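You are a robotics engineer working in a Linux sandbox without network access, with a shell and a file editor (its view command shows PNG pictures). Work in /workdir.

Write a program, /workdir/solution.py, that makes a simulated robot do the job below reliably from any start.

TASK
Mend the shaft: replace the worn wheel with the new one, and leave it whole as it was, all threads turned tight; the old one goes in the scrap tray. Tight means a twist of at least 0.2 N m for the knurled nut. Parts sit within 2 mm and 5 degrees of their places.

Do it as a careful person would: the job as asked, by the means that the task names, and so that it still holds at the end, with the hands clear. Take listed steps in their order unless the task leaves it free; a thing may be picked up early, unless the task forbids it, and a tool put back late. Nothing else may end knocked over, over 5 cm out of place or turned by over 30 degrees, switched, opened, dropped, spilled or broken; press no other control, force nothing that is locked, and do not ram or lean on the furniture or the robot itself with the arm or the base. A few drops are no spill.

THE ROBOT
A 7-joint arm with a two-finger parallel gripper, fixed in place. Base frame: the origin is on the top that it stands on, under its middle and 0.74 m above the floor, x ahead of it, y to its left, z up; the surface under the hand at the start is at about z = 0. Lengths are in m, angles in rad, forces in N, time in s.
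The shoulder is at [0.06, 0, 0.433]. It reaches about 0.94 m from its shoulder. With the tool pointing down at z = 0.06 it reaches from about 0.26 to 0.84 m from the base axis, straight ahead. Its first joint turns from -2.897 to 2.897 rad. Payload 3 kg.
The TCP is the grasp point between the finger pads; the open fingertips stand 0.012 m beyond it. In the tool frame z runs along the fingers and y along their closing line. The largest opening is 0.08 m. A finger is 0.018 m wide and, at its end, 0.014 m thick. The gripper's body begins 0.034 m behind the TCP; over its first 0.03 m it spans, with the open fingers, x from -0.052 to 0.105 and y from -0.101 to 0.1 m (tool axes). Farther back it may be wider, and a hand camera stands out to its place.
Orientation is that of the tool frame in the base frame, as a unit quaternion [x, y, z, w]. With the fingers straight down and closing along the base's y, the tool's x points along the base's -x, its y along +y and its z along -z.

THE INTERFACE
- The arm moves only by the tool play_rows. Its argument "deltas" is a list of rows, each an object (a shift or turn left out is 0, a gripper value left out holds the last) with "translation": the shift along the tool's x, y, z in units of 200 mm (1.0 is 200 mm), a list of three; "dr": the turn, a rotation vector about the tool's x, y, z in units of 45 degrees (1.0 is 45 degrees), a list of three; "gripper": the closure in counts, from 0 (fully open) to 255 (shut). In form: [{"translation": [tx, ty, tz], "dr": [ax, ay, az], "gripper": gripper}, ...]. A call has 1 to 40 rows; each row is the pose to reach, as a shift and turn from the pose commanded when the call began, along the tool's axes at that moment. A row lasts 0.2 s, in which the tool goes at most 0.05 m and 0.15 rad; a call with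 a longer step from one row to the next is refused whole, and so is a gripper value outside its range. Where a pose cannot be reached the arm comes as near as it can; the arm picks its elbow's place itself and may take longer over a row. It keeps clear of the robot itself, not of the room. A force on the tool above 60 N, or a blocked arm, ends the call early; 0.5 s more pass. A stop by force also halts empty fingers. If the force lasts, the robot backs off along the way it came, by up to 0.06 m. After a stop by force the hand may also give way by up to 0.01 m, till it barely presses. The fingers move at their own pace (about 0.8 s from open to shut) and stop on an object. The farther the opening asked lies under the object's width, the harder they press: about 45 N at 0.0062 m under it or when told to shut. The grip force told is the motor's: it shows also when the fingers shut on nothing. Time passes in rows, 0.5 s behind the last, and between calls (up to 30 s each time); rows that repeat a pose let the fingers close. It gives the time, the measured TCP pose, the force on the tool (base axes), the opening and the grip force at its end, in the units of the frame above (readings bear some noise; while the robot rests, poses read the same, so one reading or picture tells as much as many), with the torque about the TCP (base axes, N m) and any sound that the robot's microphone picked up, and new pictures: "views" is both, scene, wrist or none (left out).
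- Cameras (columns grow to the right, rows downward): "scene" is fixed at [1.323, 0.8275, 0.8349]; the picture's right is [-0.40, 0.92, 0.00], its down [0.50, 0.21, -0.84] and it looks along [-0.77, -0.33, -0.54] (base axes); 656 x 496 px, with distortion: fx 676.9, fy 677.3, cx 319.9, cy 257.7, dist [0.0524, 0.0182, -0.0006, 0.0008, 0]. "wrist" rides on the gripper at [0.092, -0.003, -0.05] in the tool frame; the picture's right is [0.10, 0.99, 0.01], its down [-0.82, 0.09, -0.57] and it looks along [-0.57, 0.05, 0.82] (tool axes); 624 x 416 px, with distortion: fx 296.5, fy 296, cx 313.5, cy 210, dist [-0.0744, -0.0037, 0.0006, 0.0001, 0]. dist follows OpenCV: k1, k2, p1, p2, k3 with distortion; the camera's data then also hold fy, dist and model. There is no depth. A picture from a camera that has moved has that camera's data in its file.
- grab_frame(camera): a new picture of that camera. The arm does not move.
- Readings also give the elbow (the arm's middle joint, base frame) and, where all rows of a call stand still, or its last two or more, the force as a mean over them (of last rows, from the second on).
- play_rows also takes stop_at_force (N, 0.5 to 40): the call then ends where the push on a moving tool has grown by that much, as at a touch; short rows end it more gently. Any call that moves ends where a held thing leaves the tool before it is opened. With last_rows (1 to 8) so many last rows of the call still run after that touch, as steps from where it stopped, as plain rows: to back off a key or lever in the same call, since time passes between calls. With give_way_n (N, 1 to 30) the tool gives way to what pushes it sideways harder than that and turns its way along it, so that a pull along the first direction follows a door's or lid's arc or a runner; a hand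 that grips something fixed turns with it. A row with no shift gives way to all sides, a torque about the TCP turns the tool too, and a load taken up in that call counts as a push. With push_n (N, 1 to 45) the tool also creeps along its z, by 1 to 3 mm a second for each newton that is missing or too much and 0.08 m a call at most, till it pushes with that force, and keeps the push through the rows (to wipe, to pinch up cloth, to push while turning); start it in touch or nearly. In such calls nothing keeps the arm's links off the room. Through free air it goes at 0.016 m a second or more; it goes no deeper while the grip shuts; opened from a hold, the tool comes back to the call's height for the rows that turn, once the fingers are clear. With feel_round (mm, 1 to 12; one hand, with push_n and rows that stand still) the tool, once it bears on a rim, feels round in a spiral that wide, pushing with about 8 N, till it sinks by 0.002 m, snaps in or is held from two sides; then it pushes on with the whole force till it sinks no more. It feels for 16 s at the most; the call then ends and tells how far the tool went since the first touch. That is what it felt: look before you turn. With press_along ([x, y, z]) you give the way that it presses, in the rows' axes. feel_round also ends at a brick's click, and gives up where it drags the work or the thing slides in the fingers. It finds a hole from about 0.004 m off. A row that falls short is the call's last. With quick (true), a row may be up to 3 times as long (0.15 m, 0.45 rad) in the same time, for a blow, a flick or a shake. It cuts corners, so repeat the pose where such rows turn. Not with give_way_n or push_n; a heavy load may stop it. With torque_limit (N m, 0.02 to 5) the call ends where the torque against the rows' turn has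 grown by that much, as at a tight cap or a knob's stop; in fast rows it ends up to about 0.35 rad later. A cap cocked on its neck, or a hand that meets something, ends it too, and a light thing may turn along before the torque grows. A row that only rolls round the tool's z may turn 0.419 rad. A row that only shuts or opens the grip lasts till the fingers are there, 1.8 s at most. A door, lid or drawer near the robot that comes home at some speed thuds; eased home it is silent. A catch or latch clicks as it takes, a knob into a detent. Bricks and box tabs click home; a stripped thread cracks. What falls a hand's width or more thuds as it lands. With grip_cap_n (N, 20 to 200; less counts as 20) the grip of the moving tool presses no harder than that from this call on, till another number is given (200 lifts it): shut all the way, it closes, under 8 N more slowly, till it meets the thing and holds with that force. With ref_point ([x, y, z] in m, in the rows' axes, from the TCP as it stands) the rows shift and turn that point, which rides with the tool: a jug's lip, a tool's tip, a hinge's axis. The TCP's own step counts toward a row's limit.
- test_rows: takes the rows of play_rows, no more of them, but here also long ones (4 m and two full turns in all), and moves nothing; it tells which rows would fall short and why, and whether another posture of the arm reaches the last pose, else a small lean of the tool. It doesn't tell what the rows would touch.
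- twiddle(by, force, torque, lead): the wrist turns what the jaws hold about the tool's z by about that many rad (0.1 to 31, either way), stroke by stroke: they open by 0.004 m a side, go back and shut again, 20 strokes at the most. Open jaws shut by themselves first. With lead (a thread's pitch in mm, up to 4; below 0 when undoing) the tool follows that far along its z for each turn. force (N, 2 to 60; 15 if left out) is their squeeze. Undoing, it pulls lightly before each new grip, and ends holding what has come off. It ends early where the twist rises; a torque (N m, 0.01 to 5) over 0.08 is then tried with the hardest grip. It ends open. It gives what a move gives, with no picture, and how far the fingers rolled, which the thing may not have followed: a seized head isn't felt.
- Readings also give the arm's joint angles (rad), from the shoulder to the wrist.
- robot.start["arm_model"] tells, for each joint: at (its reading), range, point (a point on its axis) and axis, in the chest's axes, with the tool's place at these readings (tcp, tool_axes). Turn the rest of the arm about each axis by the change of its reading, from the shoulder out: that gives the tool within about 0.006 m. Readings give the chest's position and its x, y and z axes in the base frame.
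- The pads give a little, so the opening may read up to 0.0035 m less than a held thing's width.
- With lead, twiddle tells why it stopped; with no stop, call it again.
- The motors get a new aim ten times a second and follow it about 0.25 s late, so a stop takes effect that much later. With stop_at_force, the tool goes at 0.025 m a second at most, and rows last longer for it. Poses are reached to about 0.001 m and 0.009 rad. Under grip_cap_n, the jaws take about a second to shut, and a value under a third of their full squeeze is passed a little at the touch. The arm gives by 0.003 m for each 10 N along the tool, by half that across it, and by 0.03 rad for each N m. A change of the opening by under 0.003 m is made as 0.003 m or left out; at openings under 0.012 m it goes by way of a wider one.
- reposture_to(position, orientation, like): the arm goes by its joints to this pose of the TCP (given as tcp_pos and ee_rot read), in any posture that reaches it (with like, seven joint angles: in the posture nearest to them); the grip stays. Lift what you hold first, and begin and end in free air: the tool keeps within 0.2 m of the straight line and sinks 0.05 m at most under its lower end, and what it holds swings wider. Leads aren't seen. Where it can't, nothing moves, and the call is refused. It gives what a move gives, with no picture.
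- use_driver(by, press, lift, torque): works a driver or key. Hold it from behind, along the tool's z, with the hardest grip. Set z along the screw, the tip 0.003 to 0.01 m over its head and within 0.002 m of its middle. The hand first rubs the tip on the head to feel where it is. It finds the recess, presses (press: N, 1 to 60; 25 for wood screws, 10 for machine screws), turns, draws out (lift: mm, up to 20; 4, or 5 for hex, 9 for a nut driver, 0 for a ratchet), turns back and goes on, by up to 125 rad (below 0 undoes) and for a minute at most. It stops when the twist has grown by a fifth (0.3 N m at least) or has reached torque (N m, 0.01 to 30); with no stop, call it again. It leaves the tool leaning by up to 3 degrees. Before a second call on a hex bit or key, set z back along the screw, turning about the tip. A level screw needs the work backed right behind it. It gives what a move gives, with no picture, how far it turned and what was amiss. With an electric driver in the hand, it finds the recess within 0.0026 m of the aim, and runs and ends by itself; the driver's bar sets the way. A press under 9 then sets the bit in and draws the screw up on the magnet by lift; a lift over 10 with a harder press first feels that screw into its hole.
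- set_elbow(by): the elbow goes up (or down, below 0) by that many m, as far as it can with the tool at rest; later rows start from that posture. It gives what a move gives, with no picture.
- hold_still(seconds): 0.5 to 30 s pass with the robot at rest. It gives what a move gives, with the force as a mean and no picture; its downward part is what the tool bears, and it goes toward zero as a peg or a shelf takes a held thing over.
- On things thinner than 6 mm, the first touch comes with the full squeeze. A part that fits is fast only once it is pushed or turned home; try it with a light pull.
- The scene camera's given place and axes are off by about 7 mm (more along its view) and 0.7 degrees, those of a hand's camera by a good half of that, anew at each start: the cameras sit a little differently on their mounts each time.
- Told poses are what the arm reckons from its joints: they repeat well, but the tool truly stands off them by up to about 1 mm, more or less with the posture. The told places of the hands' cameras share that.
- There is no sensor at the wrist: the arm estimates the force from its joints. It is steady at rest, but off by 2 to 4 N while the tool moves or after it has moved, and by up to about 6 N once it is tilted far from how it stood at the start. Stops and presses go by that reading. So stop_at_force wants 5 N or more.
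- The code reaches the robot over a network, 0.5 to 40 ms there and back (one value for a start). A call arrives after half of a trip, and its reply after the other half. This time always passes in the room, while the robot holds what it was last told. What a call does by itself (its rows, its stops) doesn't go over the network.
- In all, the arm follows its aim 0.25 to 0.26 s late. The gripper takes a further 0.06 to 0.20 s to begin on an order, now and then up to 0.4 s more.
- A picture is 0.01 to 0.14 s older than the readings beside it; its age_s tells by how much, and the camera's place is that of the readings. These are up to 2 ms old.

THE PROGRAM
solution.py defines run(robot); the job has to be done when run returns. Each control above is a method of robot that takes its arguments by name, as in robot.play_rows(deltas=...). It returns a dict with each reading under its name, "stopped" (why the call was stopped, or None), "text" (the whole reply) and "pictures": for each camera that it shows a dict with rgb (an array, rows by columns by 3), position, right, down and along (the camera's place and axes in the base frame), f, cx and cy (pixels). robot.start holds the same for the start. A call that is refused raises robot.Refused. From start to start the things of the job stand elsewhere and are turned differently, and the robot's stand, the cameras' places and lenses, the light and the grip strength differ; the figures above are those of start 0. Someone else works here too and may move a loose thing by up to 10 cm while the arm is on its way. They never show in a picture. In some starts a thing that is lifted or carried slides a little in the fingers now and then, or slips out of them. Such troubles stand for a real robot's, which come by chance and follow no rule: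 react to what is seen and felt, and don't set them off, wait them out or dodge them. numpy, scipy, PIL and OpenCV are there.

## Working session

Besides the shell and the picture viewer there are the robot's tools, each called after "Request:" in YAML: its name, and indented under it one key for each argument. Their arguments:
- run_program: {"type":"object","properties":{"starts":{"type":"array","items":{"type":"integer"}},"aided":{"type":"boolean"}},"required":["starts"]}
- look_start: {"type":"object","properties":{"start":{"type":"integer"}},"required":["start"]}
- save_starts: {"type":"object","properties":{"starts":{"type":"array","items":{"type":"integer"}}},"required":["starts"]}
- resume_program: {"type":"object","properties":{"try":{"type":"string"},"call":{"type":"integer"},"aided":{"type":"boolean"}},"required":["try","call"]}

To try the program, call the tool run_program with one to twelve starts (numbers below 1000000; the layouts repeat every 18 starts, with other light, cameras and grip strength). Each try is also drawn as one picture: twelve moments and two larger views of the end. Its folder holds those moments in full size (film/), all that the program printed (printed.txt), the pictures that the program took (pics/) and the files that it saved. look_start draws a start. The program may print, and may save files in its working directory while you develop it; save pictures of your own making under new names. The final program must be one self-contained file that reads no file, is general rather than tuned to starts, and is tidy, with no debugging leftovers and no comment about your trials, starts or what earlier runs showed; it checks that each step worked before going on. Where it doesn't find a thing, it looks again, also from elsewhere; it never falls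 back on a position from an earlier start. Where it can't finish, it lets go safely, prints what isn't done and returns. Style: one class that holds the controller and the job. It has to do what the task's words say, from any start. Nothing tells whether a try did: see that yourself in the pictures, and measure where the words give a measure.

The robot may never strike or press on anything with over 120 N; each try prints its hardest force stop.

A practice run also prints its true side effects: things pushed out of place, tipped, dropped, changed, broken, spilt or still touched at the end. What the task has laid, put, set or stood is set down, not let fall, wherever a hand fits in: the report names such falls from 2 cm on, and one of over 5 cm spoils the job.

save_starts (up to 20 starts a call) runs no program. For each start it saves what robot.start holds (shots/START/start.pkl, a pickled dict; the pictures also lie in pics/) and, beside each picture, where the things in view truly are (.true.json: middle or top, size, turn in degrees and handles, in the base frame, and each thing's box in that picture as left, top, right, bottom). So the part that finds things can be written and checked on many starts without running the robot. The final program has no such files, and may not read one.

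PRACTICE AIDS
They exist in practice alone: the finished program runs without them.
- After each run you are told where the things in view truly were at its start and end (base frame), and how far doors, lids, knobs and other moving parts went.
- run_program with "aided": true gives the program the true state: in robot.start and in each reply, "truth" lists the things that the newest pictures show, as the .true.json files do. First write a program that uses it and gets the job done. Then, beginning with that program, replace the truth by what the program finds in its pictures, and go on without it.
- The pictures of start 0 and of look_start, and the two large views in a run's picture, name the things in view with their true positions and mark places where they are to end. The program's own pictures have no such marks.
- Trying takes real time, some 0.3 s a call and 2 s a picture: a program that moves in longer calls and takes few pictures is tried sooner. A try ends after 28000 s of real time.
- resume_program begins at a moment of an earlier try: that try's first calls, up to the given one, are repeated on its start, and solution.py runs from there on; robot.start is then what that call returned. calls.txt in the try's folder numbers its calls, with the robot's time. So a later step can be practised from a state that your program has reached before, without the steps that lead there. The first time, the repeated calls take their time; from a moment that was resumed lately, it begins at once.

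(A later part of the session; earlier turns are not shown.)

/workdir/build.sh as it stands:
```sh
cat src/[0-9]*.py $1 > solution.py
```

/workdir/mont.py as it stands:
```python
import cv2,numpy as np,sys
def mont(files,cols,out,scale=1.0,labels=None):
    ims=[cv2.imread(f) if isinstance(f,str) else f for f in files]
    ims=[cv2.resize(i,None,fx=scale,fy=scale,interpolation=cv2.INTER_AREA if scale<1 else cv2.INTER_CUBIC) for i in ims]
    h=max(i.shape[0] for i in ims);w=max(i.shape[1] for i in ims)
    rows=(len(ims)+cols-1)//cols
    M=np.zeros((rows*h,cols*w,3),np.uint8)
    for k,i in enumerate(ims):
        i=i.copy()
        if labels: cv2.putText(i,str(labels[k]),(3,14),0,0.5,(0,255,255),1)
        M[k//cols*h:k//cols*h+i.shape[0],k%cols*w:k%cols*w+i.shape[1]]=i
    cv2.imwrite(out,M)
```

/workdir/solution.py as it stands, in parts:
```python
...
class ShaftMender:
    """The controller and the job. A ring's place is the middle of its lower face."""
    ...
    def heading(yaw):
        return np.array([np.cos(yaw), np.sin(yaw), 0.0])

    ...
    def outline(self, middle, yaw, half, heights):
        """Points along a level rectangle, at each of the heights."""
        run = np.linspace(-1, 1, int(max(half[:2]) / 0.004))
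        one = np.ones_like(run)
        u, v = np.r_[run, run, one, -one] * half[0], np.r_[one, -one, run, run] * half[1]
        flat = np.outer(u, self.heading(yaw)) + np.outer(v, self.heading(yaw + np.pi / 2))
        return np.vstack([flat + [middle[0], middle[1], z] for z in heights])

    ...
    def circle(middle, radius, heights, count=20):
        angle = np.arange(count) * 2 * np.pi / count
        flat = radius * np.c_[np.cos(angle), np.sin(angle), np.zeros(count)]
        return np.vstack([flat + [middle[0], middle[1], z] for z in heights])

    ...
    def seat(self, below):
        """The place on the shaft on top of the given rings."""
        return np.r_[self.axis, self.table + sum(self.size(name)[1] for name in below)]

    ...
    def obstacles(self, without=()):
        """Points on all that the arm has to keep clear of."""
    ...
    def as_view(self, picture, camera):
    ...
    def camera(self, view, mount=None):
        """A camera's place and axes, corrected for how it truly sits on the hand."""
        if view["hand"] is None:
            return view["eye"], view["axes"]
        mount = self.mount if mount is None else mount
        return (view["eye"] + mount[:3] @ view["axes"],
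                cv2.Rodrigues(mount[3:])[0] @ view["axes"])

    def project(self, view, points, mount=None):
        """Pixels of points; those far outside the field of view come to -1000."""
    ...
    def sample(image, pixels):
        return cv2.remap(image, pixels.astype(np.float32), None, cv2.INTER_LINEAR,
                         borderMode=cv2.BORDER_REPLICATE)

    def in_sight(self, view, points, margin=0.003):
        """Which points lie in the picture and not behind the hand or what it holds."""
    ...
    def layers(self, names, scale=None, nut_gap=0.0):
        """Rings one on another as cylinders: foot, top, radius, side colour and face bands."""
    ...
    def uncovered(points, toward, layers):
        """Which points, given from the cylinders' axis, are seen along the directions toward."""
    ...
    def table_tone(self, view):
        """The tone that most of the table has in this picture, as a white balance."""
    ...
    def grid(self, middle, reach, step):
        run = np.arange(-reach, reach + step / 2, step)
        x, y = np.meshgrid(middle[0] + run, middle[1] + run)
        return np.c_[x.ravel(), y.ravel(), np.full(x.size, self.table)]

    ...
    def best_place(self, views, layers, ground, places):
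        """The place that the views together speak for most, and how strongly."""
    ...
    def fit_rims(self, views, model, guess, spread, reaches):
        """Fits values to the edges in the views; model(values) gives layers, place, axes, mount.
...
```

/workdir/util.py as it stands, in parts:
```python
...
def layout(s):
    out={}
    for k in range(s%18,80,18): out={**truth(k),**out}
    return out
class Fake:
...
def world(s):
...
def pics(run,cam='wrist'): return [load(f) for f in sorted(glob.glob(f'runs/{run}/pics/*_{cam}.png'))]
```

```bash
cd /workdir; cat > src/40_find.py <<'E'
    # ---------------------------------------------------------- finding things

    def spot_shaft(self, views, middle, reach, step):
        places = self.grid(middle, reach, step)
        distance = np.linalg.norm((places - self.shoulder)[:, :2], axis=1)
        places = places[(distance > 0.2) & (distance < 0.9) & (places[:, 0] > -0.2)]
        return self.best_place(views, self.layers(self.stack, nut_gap=0.002),
                               (self.PLATE[1], "green"), places)

    def fit_shaft(self, views):
        """Fits the shaft's place and size and the camera's mount to close views from all round.

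        Returns the gap under the nut and how well the model fits.
        """
        lift = 0.1 * self.UP
        marks = [self.project(view, self.spot_shaft([view], self.axis, 0.03, 0.001)[0][None] + lift)
                 for view in views]

        def misses(v):
            off = [self.project(view, v[None, :3] + lift, np.r_[v[3:], 0, 0, 0]) - mark
                   for view, mark in zip(views, marks)]
            return np.r_[np.ravel(off) / 2, v[2:] / [0.01, 0.004, 0.004, 0.004]]

        def model(v):
            return self.layers(self.stack, v[3], v[4])[3:], v[:3], np.eye(3), v[5:]

        rough = least_squares(misses, np.r_[self.axis, self.table, self.mount[:3]], x_scale=0.001).x
        spread = np.array([0.01, 0.01, 0.01, 0.04, 0.004] + [0.005] * 3 + [0.008] * 3)
        values, quality = self.fit_rims(views, model, np.r_[rough[:3], self.scale, 0.002, rough[3:], 0, 0, 0],
                                        spread, (6, 5, 4, 3, 3, 2, 2, 2))
        self.axis, self.table, self.scale, self.mount = values[:2], values[2], values[3], values[5:]
        return values[4], quality

    def fit_plate(self, views):
        """The turn of the shaft's green plate."""
        def greenness(yaw, grow):
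            plate = self.scale * self.PLATE
            points = self.outline(self.axis, yaw, plate + grow, [self.table + plate[2]])
            seen = [self.sample(view["tones"], self.project(view, points[None]))[0][self.in_sight(view, points)]
                    for view in views]
            return -np.mean(np.clip(np.vstack(seen)[:, 1], -1, 0.1) + np.vstack(seen)[:, 0])

        return max(np.radians(np.arange(0, 180, 3)), key=lambda a: greenness(a, -0.004) - greenness(a, 0.005))

    def rays(self, view, pixels):
        (fx, fy), (cx, cy) = view["focal"], view["middle"]
        flat = cv2.undistortPointsIter(np.array(pixels, float)[:, None],
                                       np.array([[fx, 0, cx], [0, fy, cy], [0, 0, 1]]), view["dist"],
                                       None, None, (cv2.TERM_CRITERIA_COUNT, 40, 0))[:, 0]
        rays = np.c_[flat, np.ones(len(flat))] @ self.camera(view)[1]
        return rays / np.linalg.norm(rays, axis=1)[:, None]

    def textured_points(self, views):
        """Points in space, from features that two views share."""
        sift, found, points = cv2.SIFT_create(contrastThreshold=0.015), [], [np.zeros((0, 3))]
        for view in views:
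            grey = view["rgb"].mean(2)
            keys, codes = sift.detectAndCompute(np.uint8(np.clip(grey * 110 / grey.mean(), 0, 255)), None)
            if len(keys) > 2:
                found.append((self.camera(view)[0], self.rays(view, [key.pt for key in keys]), codes))
        for k, (eye_a, rays_a, codes_a) in enumerate(found):
            for eye_b, rays_b, codes_b in found[:k]:
                for first, second in cv2.BFMatcher().knnMatch(codes_a, codes_b, k=2):
                    a, b = rays_a[first.queryIdx], rays_b[first.trainIdx]
                    if first.distance < 0.85 * second.distance and a @ b < 0.995:
                        s, t = np.linalg.lstsq(np.c_[a, -b], eye_b - eye_a, rcond=None)[0]
                        if min(s, t) > 0.15 and np.linalg.norm(eye_a + s * a - eye_b - t * b) < 0.005:
                            points.append((eye_a + s * a + eye_b + t * b)[None] / 2)
        return np.vstack(points)

    def find_leaflet(self, views):
        """Points on the leaning leaflet and its stand, found by its print; None if it is not seen."""
        points = self.textured_points(views) - np.r_[self.axis, self.table]
        points = points[(points[:, 2] > 0.035) & (points[:, 2] < self.LEAFLET_HEIGHT)
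                        & (np.linalg.norm(points[:, :2], axis=1) < 0.65)]
        best, yaw, feet = np.zeros(len(points), bool), 0.0, np.arange(0.04, 0.45, 0.004)
        for angle in np.radians(np.arange(0, 360, 1.0)):
            foot = points @ self.heading(angle) - self.LEAFLET_LEAN * points[:, 2]
            on_face = np.abs(foot - feet[:, None]) < 0.008
            if on_face.sum(1).max() > best.sum():
                best, yaw = on_face[np.argmax(on_face.sum(1))], angle
        if best.sum() < 25:
            return None
        back, along = self.heading(yaw), self.heading(yaw + np.pi / 2)
        foot = np.median(points[best] @ back - self.LEAFLET_LEAN * points[best, 2])
        run = np.sort(points[best] @ along)
        run = max(np.split(run, np.flatnonzero(np.diff(run) > 0.07) + 1), key=len)
        margin = max(0.03, 0.40 - np.ptp(run))
        profile = [(foot + self.LEAFLET_LEAN * z, z) for z in np.linspace(0, self.LEAFLET_HEIGHT, 20)]
        profile += [(foot + 0.2 - 0.18 * z, z) for z in np.linspace(0, self.LEAFLET_HEIGHT, 8)]
        return np.r_[self.axis, self.table] + np.array(
            [u * along + v * back + z * self.UP
             for u in np.linspace(run[0] - margin, run[-1] + margin, 28) for v, z in profile])

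    def top_view(self, view, points):
        """The picture's tones, against the table's, on a square grid of points, and which are seen."""
        side = int(round(np.sqrt(len(points))))
        tones = self.sample(view["tones"], self.project(view, points.reshape(side, side, 3)))
        return tones - self.table_tone(view), self.in_sight(view, points).reshape(side, side)

    def behind_shaft(self, view, points):
        column = [(0.0, self.scale * self.STUD[1] + 0.01, 0.031, None, [])]
        return ~self.uncovered(points - self.seat([]), self.camera(view)[0] - points, column)

    def find_tray(self, views, middle, reach):
        """The red tray's middle, yaw and half sizes; None if no whole tray is seen."""
        step = 0.002
        points = self.grid(middle, reach, step) + self.TRAY_RIM * self.UP
        votes = 0.0
        for view in views:
            tones, seen = self.top_view(view, points)
            seen &= ~self.behind_shaft(view, points).reshape(seen.shape)
            votes = votes + seen * np.where(tones[..., 1] > 0.4, 1.0, -1.1)
        red = cv2.morphologyEx(np.uint8(votes > 0), cv2.MORPH_CLOSE, np.ones((5, 5), np.uint8))
        red = cv2.morphologyEx(red, cv2.MORPH_OPEN, np.ones((3, 3), np.uint8))
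        contours = cv2.findContours(red, cv2.RETR_EXTERNAL, cv2.CHAIN_APPROX_SIMPLE)[0]
        for contour in sorted(contours, key=cv2.contourArea, reverse=True):
            centre, sides, angle = cv2.minAreaRect(contour)
            half = (np.array(sides) + 1) * step / 2
            if (0.04 < half.min() < 0.075 and 0.065 < half.max() < 0.11
                    and cv2.contourArea(contour) > 0.7 * np.prod(sides)):
                return points[0, :2] + np.array(centre) * step, np.radians(angle), half
        return None

    def find_bare_table(self, views):
        """Places round the shaft that have nothing but plain table top within 6 cm."""
        step = 0.005
        points = self.grid(self.axis, 0.45, step)
        votes = 0.0
        for view in views:
            tones, seen = self.top_view(view, points)
            tones = cv2.blur(tones, (2, 2))
            change = cv2.morphologyEx(tones, cv2.MORPH_GRADIENT, np.ones((3, 3), np.uint8))
            plain = (np.linalg.norm(tones[..., 1:], axis=2) < 0.13) & (np.linalg.norm(change, axis=2) < 0.13)
            votes = votes + seen * np.where(plain & (tones[..., 0] > -0.35), 1.0, -0.9)
        room = cv2.distanceTransform(np.pad(np.uint8(votes > 0), 1), cv2.DIST_L2, 5)[1:-1, 1:-1]
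        return points.reshape(*room.shape, 3)[::4, ::4][room[::4, ::4] * step > 0.06]

E
sh build.sh; cat > t_survey.py <<'E'
from util import *
from solution import ShaftMender
import time,sys
def views_of(m,run):
    P=pics(run); st=m.robot.start; w=st['pictures']['wrist']; A=np.array([w['right'],w['down'],w['along']])
    R0=R.from_quat(st['ee_rot']).as_matrix(); At=A@R0; off=R0.T@(w['position']-np.array(st['tcp_pos']))
    V=[]
    for c in P:
        m.rot=np.array([c['right'],c['down'],c['along']]).T@At; m.pos=c['position']-m.rot@off
        V.append(m.as_view(c,'wrist'))
    return V
if __name__=='__main__':
  ims=[];ims2=[];store={}
  for s in [0,1,2,3,4,5,6,7,8,9,10,12]:
    m=ShaftMender(Fake(s)); W=world(s); T=layout(s); V=views_of(m,f'011_start{s}'); t=time.time()
    p,sc=m.spot_shaft(V[1:5],W.axis+.02,.12,.003); m.axis=p[:2]; e0=(m.axis-W.axis)*1e3
    L=m.find_leaflet(V[1:5])
    gap,q=m.fit_shaft(V[5:9]); store[s]=(m,V,gap)
    yaw=m.fit_plate(V[1:9]); tr=m.find_tray(V[1:5],m.axis,.5); free=m.find_bare_table(V[1:5])
    print('%2d %.2f'%(s,sc),e0.round(),'fine',((m.axis-W.axis)*1e3).round(1),'z %.1f top %.1f sc %.3f gap %.1f/%.0f q %.2f'%((m.table-W.table)*1e3,(m.seat(m.stack[:-1])[2]-T['end collar']['foot_top_z'][1])*1e3,m.scale,gap*1e3,1e3*(T['knurled nut']['foot_top_z'][0]-T['end collar']['foot_top_z'][1]),q),(m.mount*1e3).round(),'yaw %.0f'%((np.degrees(yaw-W.plate_yaw)+90)%180-90),'tray',None if tr is None else (((tr[0]-W.tray[0])*1e3).round().tolist(),((np.sort(tr[2])-np.sort(W.tray[2]))*1e3).round().tolist()),'%.1fs'%(time.time()-t))
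    im=np.zeros((330,330,3),np.uint8)
    def dots(P,c):
        for u in ((P[:,:2]-m.axis)*[1,-1]/.003+165).astype(int): cv2.circle(im,tuple(u),1,c,-1)
    dots(W.obstacles(),(0,0,255)); dots(free,(0,255,0))
    if L is not None: dots(L,(255,255,255))
    ims.append(im)
  mont(ims,4,'v/a.png'); pickle.dump(store,open('v/store.pkl','wb'))
E
python3 t_survey.py
```

```text
 0 0.69 [-1. -1.] fine [-0.9 -0.2] z 1.6 top 0.4 sc 0.988 gap 3.0/3 q 0.46 [ 3.  2. -2.  2.  6.  0.] yaw 1 tray ([-4.0, -5.0], [2.0, 5.0]) 2.2s
 1 0.72 [-4.  5.] fine [0.3 0.1] z 2.7 top 0.3 sc 1.003 gap 1.8/2 q 0.58 [-4.  1.  1. -0.  4.  1.] yaw 1 tray ([-6.0, -6.0], [3.0, 7.0]) 2.3s
 2 0.68 [-1.  2.] fine [-0.5 -0.1] z -5.2 top -3.4 sc 0.979 gap 2.4/1 q 0.65 [-2.  1. -2. -2. -5.  1.] yaw 77 tray ([-0.0, 3.0], [3.0, 4.0]) 2.3s
 3 0.67 [ 5. -4.] fine [0.1 0.1] z 2.4 top -0.1 sc 0.994 gap 3.3/3 q 0.63 [ 0. -5.  1.  8. -4. -7.] yaw 0 tray ([4.0, 0.0], [1.0, 1.0]) 2.3s
 4 0.69 [-1. -4.] fine [0.4 0.5] z -0.7 top -0.9 sc 0.988 gap 2.8/2 q 0.54 [ 1. -4.  1. 10. -2. -0.] yaw 1 tray ([-3.0, -1.0], [7.0, 3.0]) 2.2s
 5 0.60 [ 2. -4.] fine [ 0.6 -0.4] z 4.3 top 1.1 sc 0.971 gap 0.4/1 q 0.70 [-0. -3. -3.  8. -2. -5.] yaw -2 tray ([4.0, -3.0], [1.0, 0.0]) 2.3s
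 6 0.71 [2. 2.] fine [0.2 0.7] z -5.8 top -2.8 sc 0.998 gap 3.3/2 q 0.52 [-4. -5.  4.  0. -3.  2.] yaw 2 tray ([-1.0, -3.0], [5.0, 7.0]) 2.2s
 7 0.65 [-7. -4.] fine [ 0.1 -0.3] z -5.1 top -2.8 sc 1.001 gap 2.2/2 q 0.65 [-1. -2.  3. 10.  0. -1.] yaw -77 tray ([-1.0, -5.0], [9.0, 5.0]) 2.3s
 8 0.67 [-1. -1.] fine [-0.4 -0.2] z 6.6 top 1.3 sc 0.988 gap 3.9/5 q 0.51 [ 0. -1. -2. 12.  2. -1.] yaw 1 tray ([5.0, 1.0], [0.0, -1.0]) 2.3s
 9 0.65 [-1. -1.] fine [0.1 0.3] z 0.7 top -1.0 sc 1.001 gap 1.4/1 q 0.70 [-0.  1.  0. -4. -5.  2.] yaw 1 tray ([1.0, 1.0], [1.0, 0.0]) 2.4s
10 0.63 [-4.  2.] fine [-0.6 -0.8] z -1.9 top -2.7 sc 0.982 gap 2.0/0 q 0.61 [-4. -3.  1.  0. -2. 10.] yaw 0 tray ([-9.0, -4.0], [3.0, 7.0]) 2.3s
12 0.62 [2. 2.] fine [-0.3  0.1] z 5.3 top 1.9 sc 1.003 gap 2.6/4 q 0.54 [-3. -3.  2.  6. -2.  6.] yaw -1 tray ([3.0, 2.0], [-0.0, -4.0]) 2.2s
```

View /workdir/v/a.png

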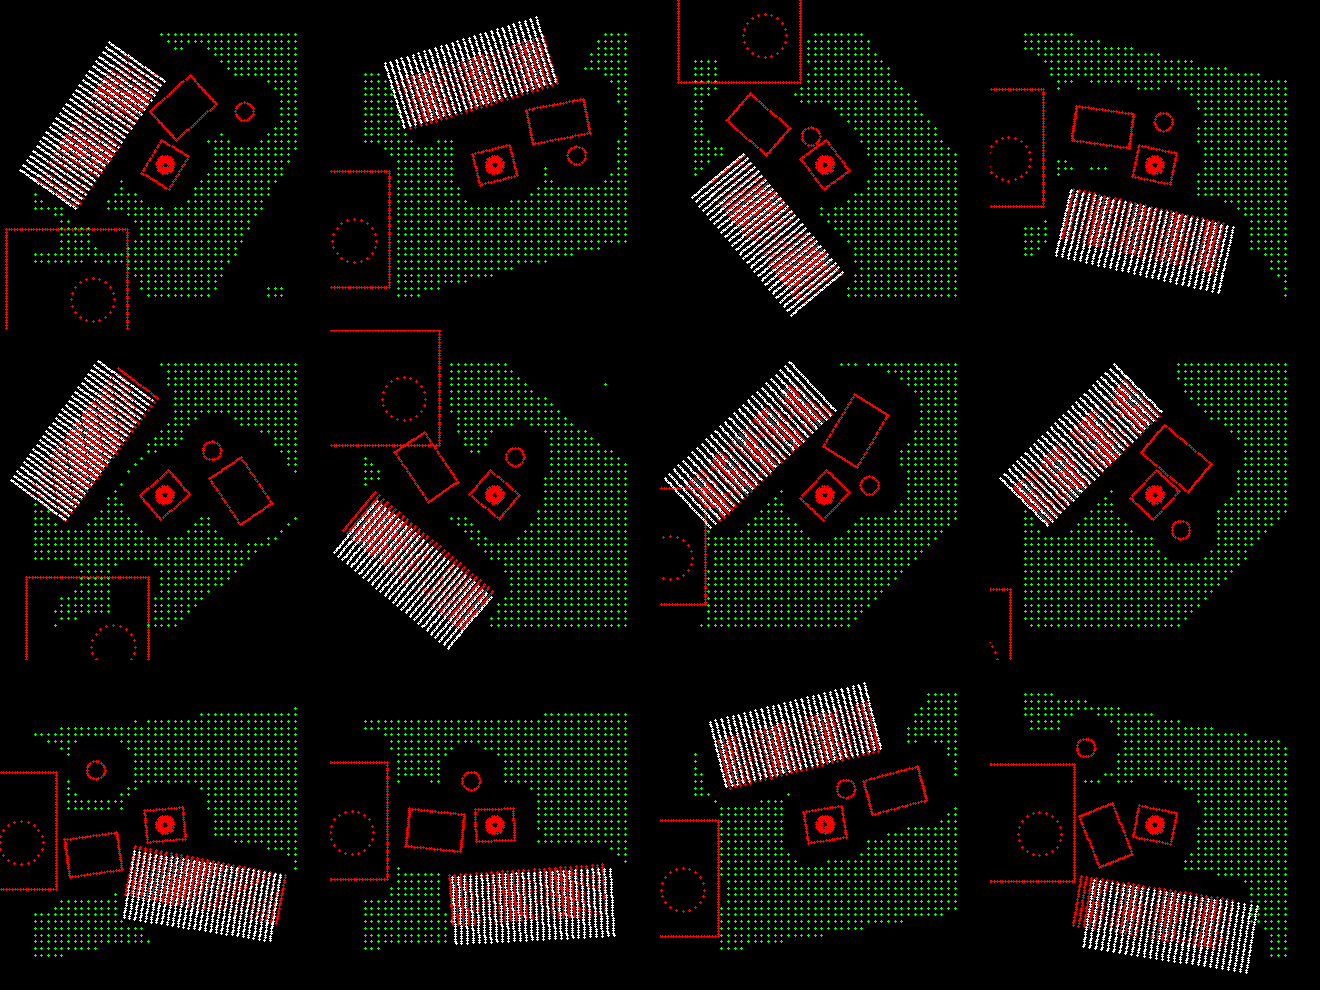

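```bash
cd /workdir && ls && cat build.sh && cat src/00_head.py src/10_motion.py src/20_plan.py
```

```text
base.py
build.sh
mont.py
pics
reach.py
runs
shots
solution.py
src
start0
summ.py
t_coarse.py
t_survey.py
util.py
v
cat src/[0-9]*.py $1 > solution.py
"""Mends the gluer feed shaft: strips it to the worn wheel, fits the new one and builds it up."""
import cv2
import numpy as np
from scipy.optimize import least_squares
from scipy.spatial.transform import Rotation


class ShaftMender:
    """The controller and the job. A ring's place is the middle of its lower face."""

    UP = np.array([0.0, 0.0, 1.0])

    # Rings at nominal size: outer radius, thickness, colour of the side, and the bands of the
    # face as (outer radius, colour) from the rim inward, the last of them being the bore.
    RINGS = {
        "boss": (0.0215, 0.0327, "green", [(0.0215, "green")]),
        "pulley": (0.0260, 0.0152, "iron", [(0.0260, "iron")]),
        "lower spacer": (0.0164, 0.0135, "brass", [(0.0164, "brass"), (0.0102, "hole")]),
        "worn wheel": (0.0260, 0.0173, "tan", [(0.0260, "tan"), (0.0173, "steel"), (0.0102, "hole")]),
        "new wheel": (0.0269, 0.0173, "blue", [(0.0269, "blue"), (0.0173, "steel"), (0.0102, "hole")]),
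        "spacer": (0.0164, 0.0135, "brass", [(0.0164, "brass"), (0.0102, "hole")]),
        "bearing": (0.0202, 0.0115, "steel",
                    [(0.0202, "steel"), (0.0175, "black"), (0.0130, "steel"), (0.0102, "hole")]),
        "collar": (0.0149, 0.0115, "red", [(0.0149, "red"), (0.0102, "hole")]),
        "nut": (0.0180, 0.0144, "black", [(0.0180, "black"), (0.0060, "hole")]),
    }
    COLOURS = {
        "green": (58, 88, 70), "iron": (62, 60, 56), "brass": (135, 102, 32), "tan": (180, 130, 102),
        "blue": (62, 135, 168), "steel": (135, 136, 138), "red": (155, 44, 38), "black": (42, 42, 43),
        "hole": (28, 29, 28), "table": (122, 125, 122),
    }
    FIXED = ["boss", "pulley", "lower spacer"]
    UPPER = ["spacer", "bearing", "collar"]
    SHAFT = (0.0096, 0.1115)                 # radius, height of its shoulder
    STUD = (0.0058, 0.1330)                  # radius, height of its tip
    PLATE = np.array([0.0575, 0.0475, 0.008])  # half length, half width, height
    TRAY_RIM, TRAY_FLOOR = 0.028, 0.004
    LEAFLET_HEIGHT, LEAFLET_LEAN = 0.285, 0.52
    PITCH_MM = 1.75
    TIGHT = 0.2

    # The fingers are shorter than the shaft, so rings are held with the hand leaning this far:
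    # the shaft then passes between the palm and the camera.
    LEAN = np.radians(45)

    # The hand as boxes in the tool frame (lower corner, upper corner).
    HAND = np.array([
        [[-0.020, -0.102, -0.060], [0.020, 0.102, -0.034]],
        [[-0.032, -0.104, -0.115], [0.032, 0.104, -0.060]],
        [[-0.053, -0.018, -0.090], [-0.030, 0.018, -0.048]],
        [[0.075, -0.022, -0.085], [0.113, 0.022, -0.042]],
        [[0.030, -0.012, -0.100], [0.080, 0.012, -0.068]],
        [[-0.060, -0.090, -0.170], [0.060, 0.090, -0.105]],
        [[-0.055, -0.055, -0.260], [0.055, 0.055, -0.170]],
    ])
    STAND = np.array([[-0.20, -0.14], [0.165, 0.21]])  # the plate that the arm stands on

    def __init__(self, robot):
        self.robot = robot
        self.arm = {key: np.array(value) for key, value in robot.start["arm_model"].items()}
        self.chest = np.array(robot.start["chest position"])
        self.shoulder = self.chest + self.arm["point"][0]
        self.read(robot.start)
        self.reset_aim()
        self.mount = np.zeros(6)             # correction of the hand camera, in its own axes
        self.axis = None                     # where the shaft stands
        self.table = 0.0
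        self.scale = 1.0
        self.plate_yaw = 0.0
        self.stack = self.FIXED + ["worn wheel"] + self.UPPER + ["nut"]
        self.loose = {}                      # places of the rings that lie about
        self.tray = None                     # middle, yaw, half sizes
        self.leaflet = np.zeros((0, 3))
        self.held = None

    # ------------------------------------------------------------------ moving

    def read(self, reply):
        self.pos = np.array(reply["tcp_pos"])
        self.rot = Rotation.from_quat(reply["ee_rot"]).as_matrix()
        self.force = np.array(reply["contact_force"])
        self.torque = np.array(reply["wrist_torque"])
        self.joints = np.array(reply["joint angles"])
        self.width = reply["gripper_width"]
        self.stopped = reply["stopped"]
        return self.stopped

    def reset_aim(self):
        self.aim_pos, self.aim_rot, self.aim_checks = self.pos.copy(), self.rot.copy(), 1

    @staticmethod
    def heading(yaw):
        return np.array([np.cos(yaw), np.sin(yaw), 0.0])

    def orient(self, yaw, lean):
        """Tool axes with the camera toward yaw, and the fingers pointing that way by lean."""
        out = self.heading(yaw)
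        x = np.cos(lean) * out + np.sin(lean) * self.UP
        z = np.sin(lean) * out - np.cos(lean) * self.UP
        return np.column_stack([x, np.cross(z, x), z])

    def bearing_of(self, point):
        return np.arctan2(point[1] - self.shoulder[1], point[0] - self.shoulder[0])

    def to_polar(self, pos, rot):
        """A pose as bearing, distance, height, the wrist's swing and the hand's lean."""
        bearing = self.bearing_of(pos)
        yaw = np.arctan2(rot[0, 1], -rot[1, 1])
        swing = (yaw - bearing - np.pi + 2.4) % (2 * np.pi) - 2.4
        distance = np.linalg.norm((pos - self.shoulder)[:2])
        return np.array([bearing, distance, pos[2], swing, np.arcsin(rot[2, 0])])

    def from_polar(self, polar):
        bearing, distance, height, swing, lean = polar
        pos = self.shoulder + distance * self.heading(bearing)
        return np.array([pos[0], pos[1], height]), self.orient(bearing + np.pi + swing, lean)

    def arc(self, start, end):
        """Poses from start to end that go round the arm's base."""
        a, b = self.to_polar(*start), self.to_polar(*end)
        gap = np.abs(b - a)
        length = np.linalg.norm([gap[0] * max(a[1], b[1]), gap[1], gap[2]])
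        turn = np.hypot((b - a)[0] + (b - a)[3], gap[4])
        count = int(max(length / 0.03, turn / 0.12)) + 1
        return [self.from_polar(a + (b - a) * k / count) for k in range(1, count + 1)]

    def line(self, pos, rot, step):
        turn = Rotation.from_matrix(self.aim_rot.T @ rot).as_rotvec()
        shift = pos - self.aim_pos
        count = int(max(min(np.linalg.norm(shift) / step, 39), np.linalg.norm(turn) / 0.12)) + 1
        return [(self.aim_pos + shift * k / count,
                 self.aim_rot @ Rotation.from_rotvec(turn * k / count).as_matrix())
                for k in range(1, count + 1)]

    def rows(self, poses):
        back = self.aim_rot.T
        return [{"translation": (back @ (pos - self.aim_pos) / 0.2).tolist(),
                 "dr": (Rotation.from_matrix(back @ rot).as_rotvec() / (np.pi / 4)).tolist()}
                for pos, rot in poses]

    def play(self, poses, **options):
        """Runs through the poses and keeps track of the commanded one. Tells if it got there."""
        for first in range(0, len(poses), 40):
            part = poses[first:first + 40]
            origin = self.aim_pos
            if self.read(self.robot.play_rows(deltas=self.rows(part), **options)):
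                way = part[-1][0] - origin
                if "row's line" in self.stopped and np.allclose(self.aim_rot, part[-1][1], atol=0.01):
                    self.aim_pos = origin + way * (way @ (self.pos - origin)) / max(way @ way, 1e-12)
                    if np.linalg.norm(self.aim_pos - self.pos) < 0.004:
                        return False
                self.reset_aim()
                return False
            self.aim_pos, self.aim_rot = part[-1]
        return True

    def trim_aim(self):
        """In free air the readings scatter round the commanded pose, so their mean tells it."""
        self.aim_checks = min(self.aim_checks + 1, 5)
        turn = Rotation.from_matrix(self.aim_rot.T @ self.rot).as_rotvec() / self.aim_checks
        self.aim_rot = self.aim_rot @ Rotation.from_rotvec(turn).as_matrix()
        self.aim_pos = self.aim_pos + (self.pos - self.aim_pos) / self.aim_checks

    def move(self, pos, rot=None, step=0.025, **options):
        rot = self.aim_rot if rot is None else rot
        return self.play(self.line(np.array(pos, float), rot, step), **options)

    def move_to_height(self, height, **options):
        return self.move([self.aim_pos[0], self.aim_pos[1], height], **options)

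    def set_jaws(self, opening, squeeze=45):
        counts = int(round(255 * (1 - np.clip(opening / 0.08, 0, 1))))
        if self.read(self.robot.play_rows(deltas=[{"gripper": counts}] * 2, grip_cap_n=squeeze)):
            self.reset_aim()

    # ---------------------------------------------------------------- planning

    def forward(self, joints):
        """The tool's pose, and a point and the direction of each joint's axis."""
        rot, shift, points, axes = np.eye(3), self.chest, [], []
        turns = Rotation.from_rotvec(self.arm["axis"] * (joints - self.arm["at"])[:, None])
        for turn, point, axis in zip(turns.as_matrix(), self.arm["point"], self.arm["axis"]):
            points.append(rot @ point + shift)
            axes.append(rot @ axis)
            rot = rot @ turn
            shift = points[-1] - rot @ point
        return (rot @ self.arm["tcp"] + shift, rot @ self.arm["tool_axes"].T,
                np.array(points), np.array(axes))

    def posture(self, pos, rot, near=None):
        """Joint angles for a pose, near given ones or with the elbow up; None if there are none."""
        bearing, _, _, swing, _ = self.to_polar(pos, rot)
        joints = np.array([bearing, 0.5, 0.0, 2.1, 0.0, 0.6, -swing]) if near is None else near
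        for _ in range(30):
            at, axes_now, points, axes = self.forward(joints)
            miss = np.r_[pos - at, 0.3 * Rotation.from_matrix(rot @ axes_now.T).as_rotvec()]
            if np.linalg.norm(miss) < 0.001:
                return joints
            slope = np.c_[np.cross(axes, at - points), 0.3 * axes]
            step = slope @ np.linalg.solve(slope.T @ slope + 1e-4 * np.eye(6), miss)
            joints = np.clip(joints + step * min(1.0, 0.3 / np.abs(step).max()), *self.arm["range"].T)
        return None

    def ease(self, joints):
        """How far, in rad, a posture is from the joints' ends and from a straight arm."""
        low, high = self.arm["range"].T
        return min(np.min(joints - low), np.min(high - joints), joints[3] - 0.55)

    def outline(self, middle, yaw, half, heights):
        """Points along a level rectangle, at each of the heights."""
        run = np.linspace(-1, 1, int(max(half[:2]) / 0.004))
        one = np.ones_like(run)
        u, v = np.r_[run, run, one, -one] * half[0], np.r_[one, -one, run, run] * half[1]
        flat = np.outer(u, self.heading(yaw)) + np.outer(v, self.heading(yaw + np.pi / 2))
        return np.vstack([flat + [middle[0], middle[1], z] for z in heights])

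    @staticmethod
    def circle(middle, radius, heights, count=20):
        angle = np.arange(count) * 2 * np.pi / count
        flat = radius * np.c_[np.cos(angle), np.sin(angle), np.zeros(count)]
        return np.vstack([flat + [middle[0], middle[1], z] for z in heights])

    def size(self, name):
        """A ring's radius and thickness."""
        return self.scale * np.array(self.RINGS[name][:2])

    def seat(self, below):
        """The place on the shaft on top of the given rings."""
        return np.r_[self.axis, self.table + sum(self.size(name)[1] for name in below)]

    def tip(self):
        return self.table + self.scale * self.STUD[1]

    def obstacles(self, without=()):
        """Points on all that the arm has to keep clear of."""
        found = [self.leaflet, self.outline(self.STAND.mean(0), 0.0, np.ptp(self.STAND, axis=0) / 2,
                                            [0.07, 0.10]),
                 self.circle(self.shoulder, 0.065, np.arange(0.12, 0.4, 0.03))]
        if self.axis is not None and "shaft" not in without:
            plate = self.scale * self.PLATE
            found.append(self.outline(self.axis, self.plate_yaw, plate, [self.table + plate[2]]))
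            found.append(self.circle(self.axis, self.SHAFT[0], self.tip() - np.arange(7) * 0.012, 8))
            for k, name in enumerate(self.stack):
                ends = self.seat(self.stack[:k])[2] + np.array([0, self.size(name)[1]])
                found.append(self.circle(self.axis, self.size(name)[0], ends))
        if self.tray is not None:
            found.append(self.outline(*self.tray, self.table + np.array([0.015, self.TRAY_RIM + 0.002])))
        for name, place in self.loose.items():
            if name not in without:
                radius, thickness = self.size(name)
                found.append(self.circle(place, radius, [place[2] + thickness]))
        return np.vstack(found)

    def clearance(self, points, pos, rot, opening, joints=None):
        """The least distance of the hand, and with joints of the forearm too, from the points."""
        side = opening / 2
        boxes = np.concatenate([self.HAND, [
            [[-0.010, 0.0, -0.010], [0.010, side + 0.015, 0.012]],
            [[-0.011, 0.0, -0.022], [0.011, side + 0.021, -0.010]],
            [[-0.011, 0.0, -0.034], [0.011, side + 0.027, -0.022]]]])
        local = (points - pos) @ rot
        local[:, 1] = np.abs(local[:, 1])
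        outside = np.maximum(np.maximum(boxes[:, None, 0] - local, local - boxes[:, None, 1]), 0)
        least = np.sqrt((outside ** 2).sum(2).min())
        if joints is not None:
            _, _, at, axes = self.forward(joints)
            balls = np.vstack([np.linspace(at[5], at[3], 6), at[5] + np.outer([-0.06, 0.06], axes[5])])
            least = min(least, np.linalg.norm(points - balls[:, None], axis=2).min() - 0.07)
        return least

    def grip_point(self, place, rot):
        """Where the TCP is when the pads hold a ring at this place, the fingertips just off its seat."""
        drop = 0.012 * abs(rot[2, 2]) + 0.009 * abs(rot[2, 0])
        return place + (drop + 0.0018) * self.UP - 0.003 * rot[:, 2] * [1, 1, 0]

    def stance(self, place, lean, opening, without=(), swings=range(-120, 181, 15)):
        """The best way to hold the hand over a place: its merit (from 1 on it is roomy) and axes."""
        points = self.obstacles(without)
        best = (-np.inf, None)
        for swing in np.radians(swings):
            rot = self.orient(self.bearing_of(place) + np.pi + swing, lean)
            low = self.grip_point(place, rot)
            heights = np.linspace(low[2], max(low[2], self.cruise()), 5)
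            room = min(self.clearance(points, np.r_[low[:2], z], rot, opening) for z in heights)
            if room < 0.002:
                continue
            joints, lifted = self.posture(low, rot), self.posture(np.r_[low[:2], heights[-1]], rot)
            if joints is None or lifted is None:
                continue
            room = min(room, self.clearance(points, low, rot, opening, joints))
            ease = min(self.ease(joints), self.ease(lifted))
            merit = min(room / 0.012, ease / 0.2, 2.5)
            merit *= 1 + 0.1 * min(ease, 0.8) + min(room, 0.05) - 0.02 * abs(swing)
            if merit > best[0]:
                best = (merit, rot)
        return best

    def cruise(self):
        """The TCP's height at which a held ring passes over the shaft."""
        return self.tip() + 0.04

    def route(self, pos, rot):
        """Poses to above pos: up, then across at the least height at which the way is clear."""
        points = self.obstacles()
        height = self.cruise()
        while True:
            start = np.r_[self.aim_pos[:2], max(height, self.aim_pos[2])]
            across = self.arc((start, self.aim_rot), (np.r_[pos[:2], max(height, pos[2])], rot))
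            room = [self.clearance(points, *pose, 0.08) for pose in across]
            if height > 0.33 or min(room) > min(0.02, room[0] - 0.002, room[-1] - 0.002):
                return self.line(start, self.aim_rot, 0.025) + across
            height += 0.04

    def travel(self, pos, rot):
        """Goes over everything to a pose in free air. Tells if it got there."""
        if not self.play(self.route(pos, rot)):
            return False
        self.trim_aim()
        if not self.move(pos, rot):
            return False
        self.trim_aim()
        return True
```

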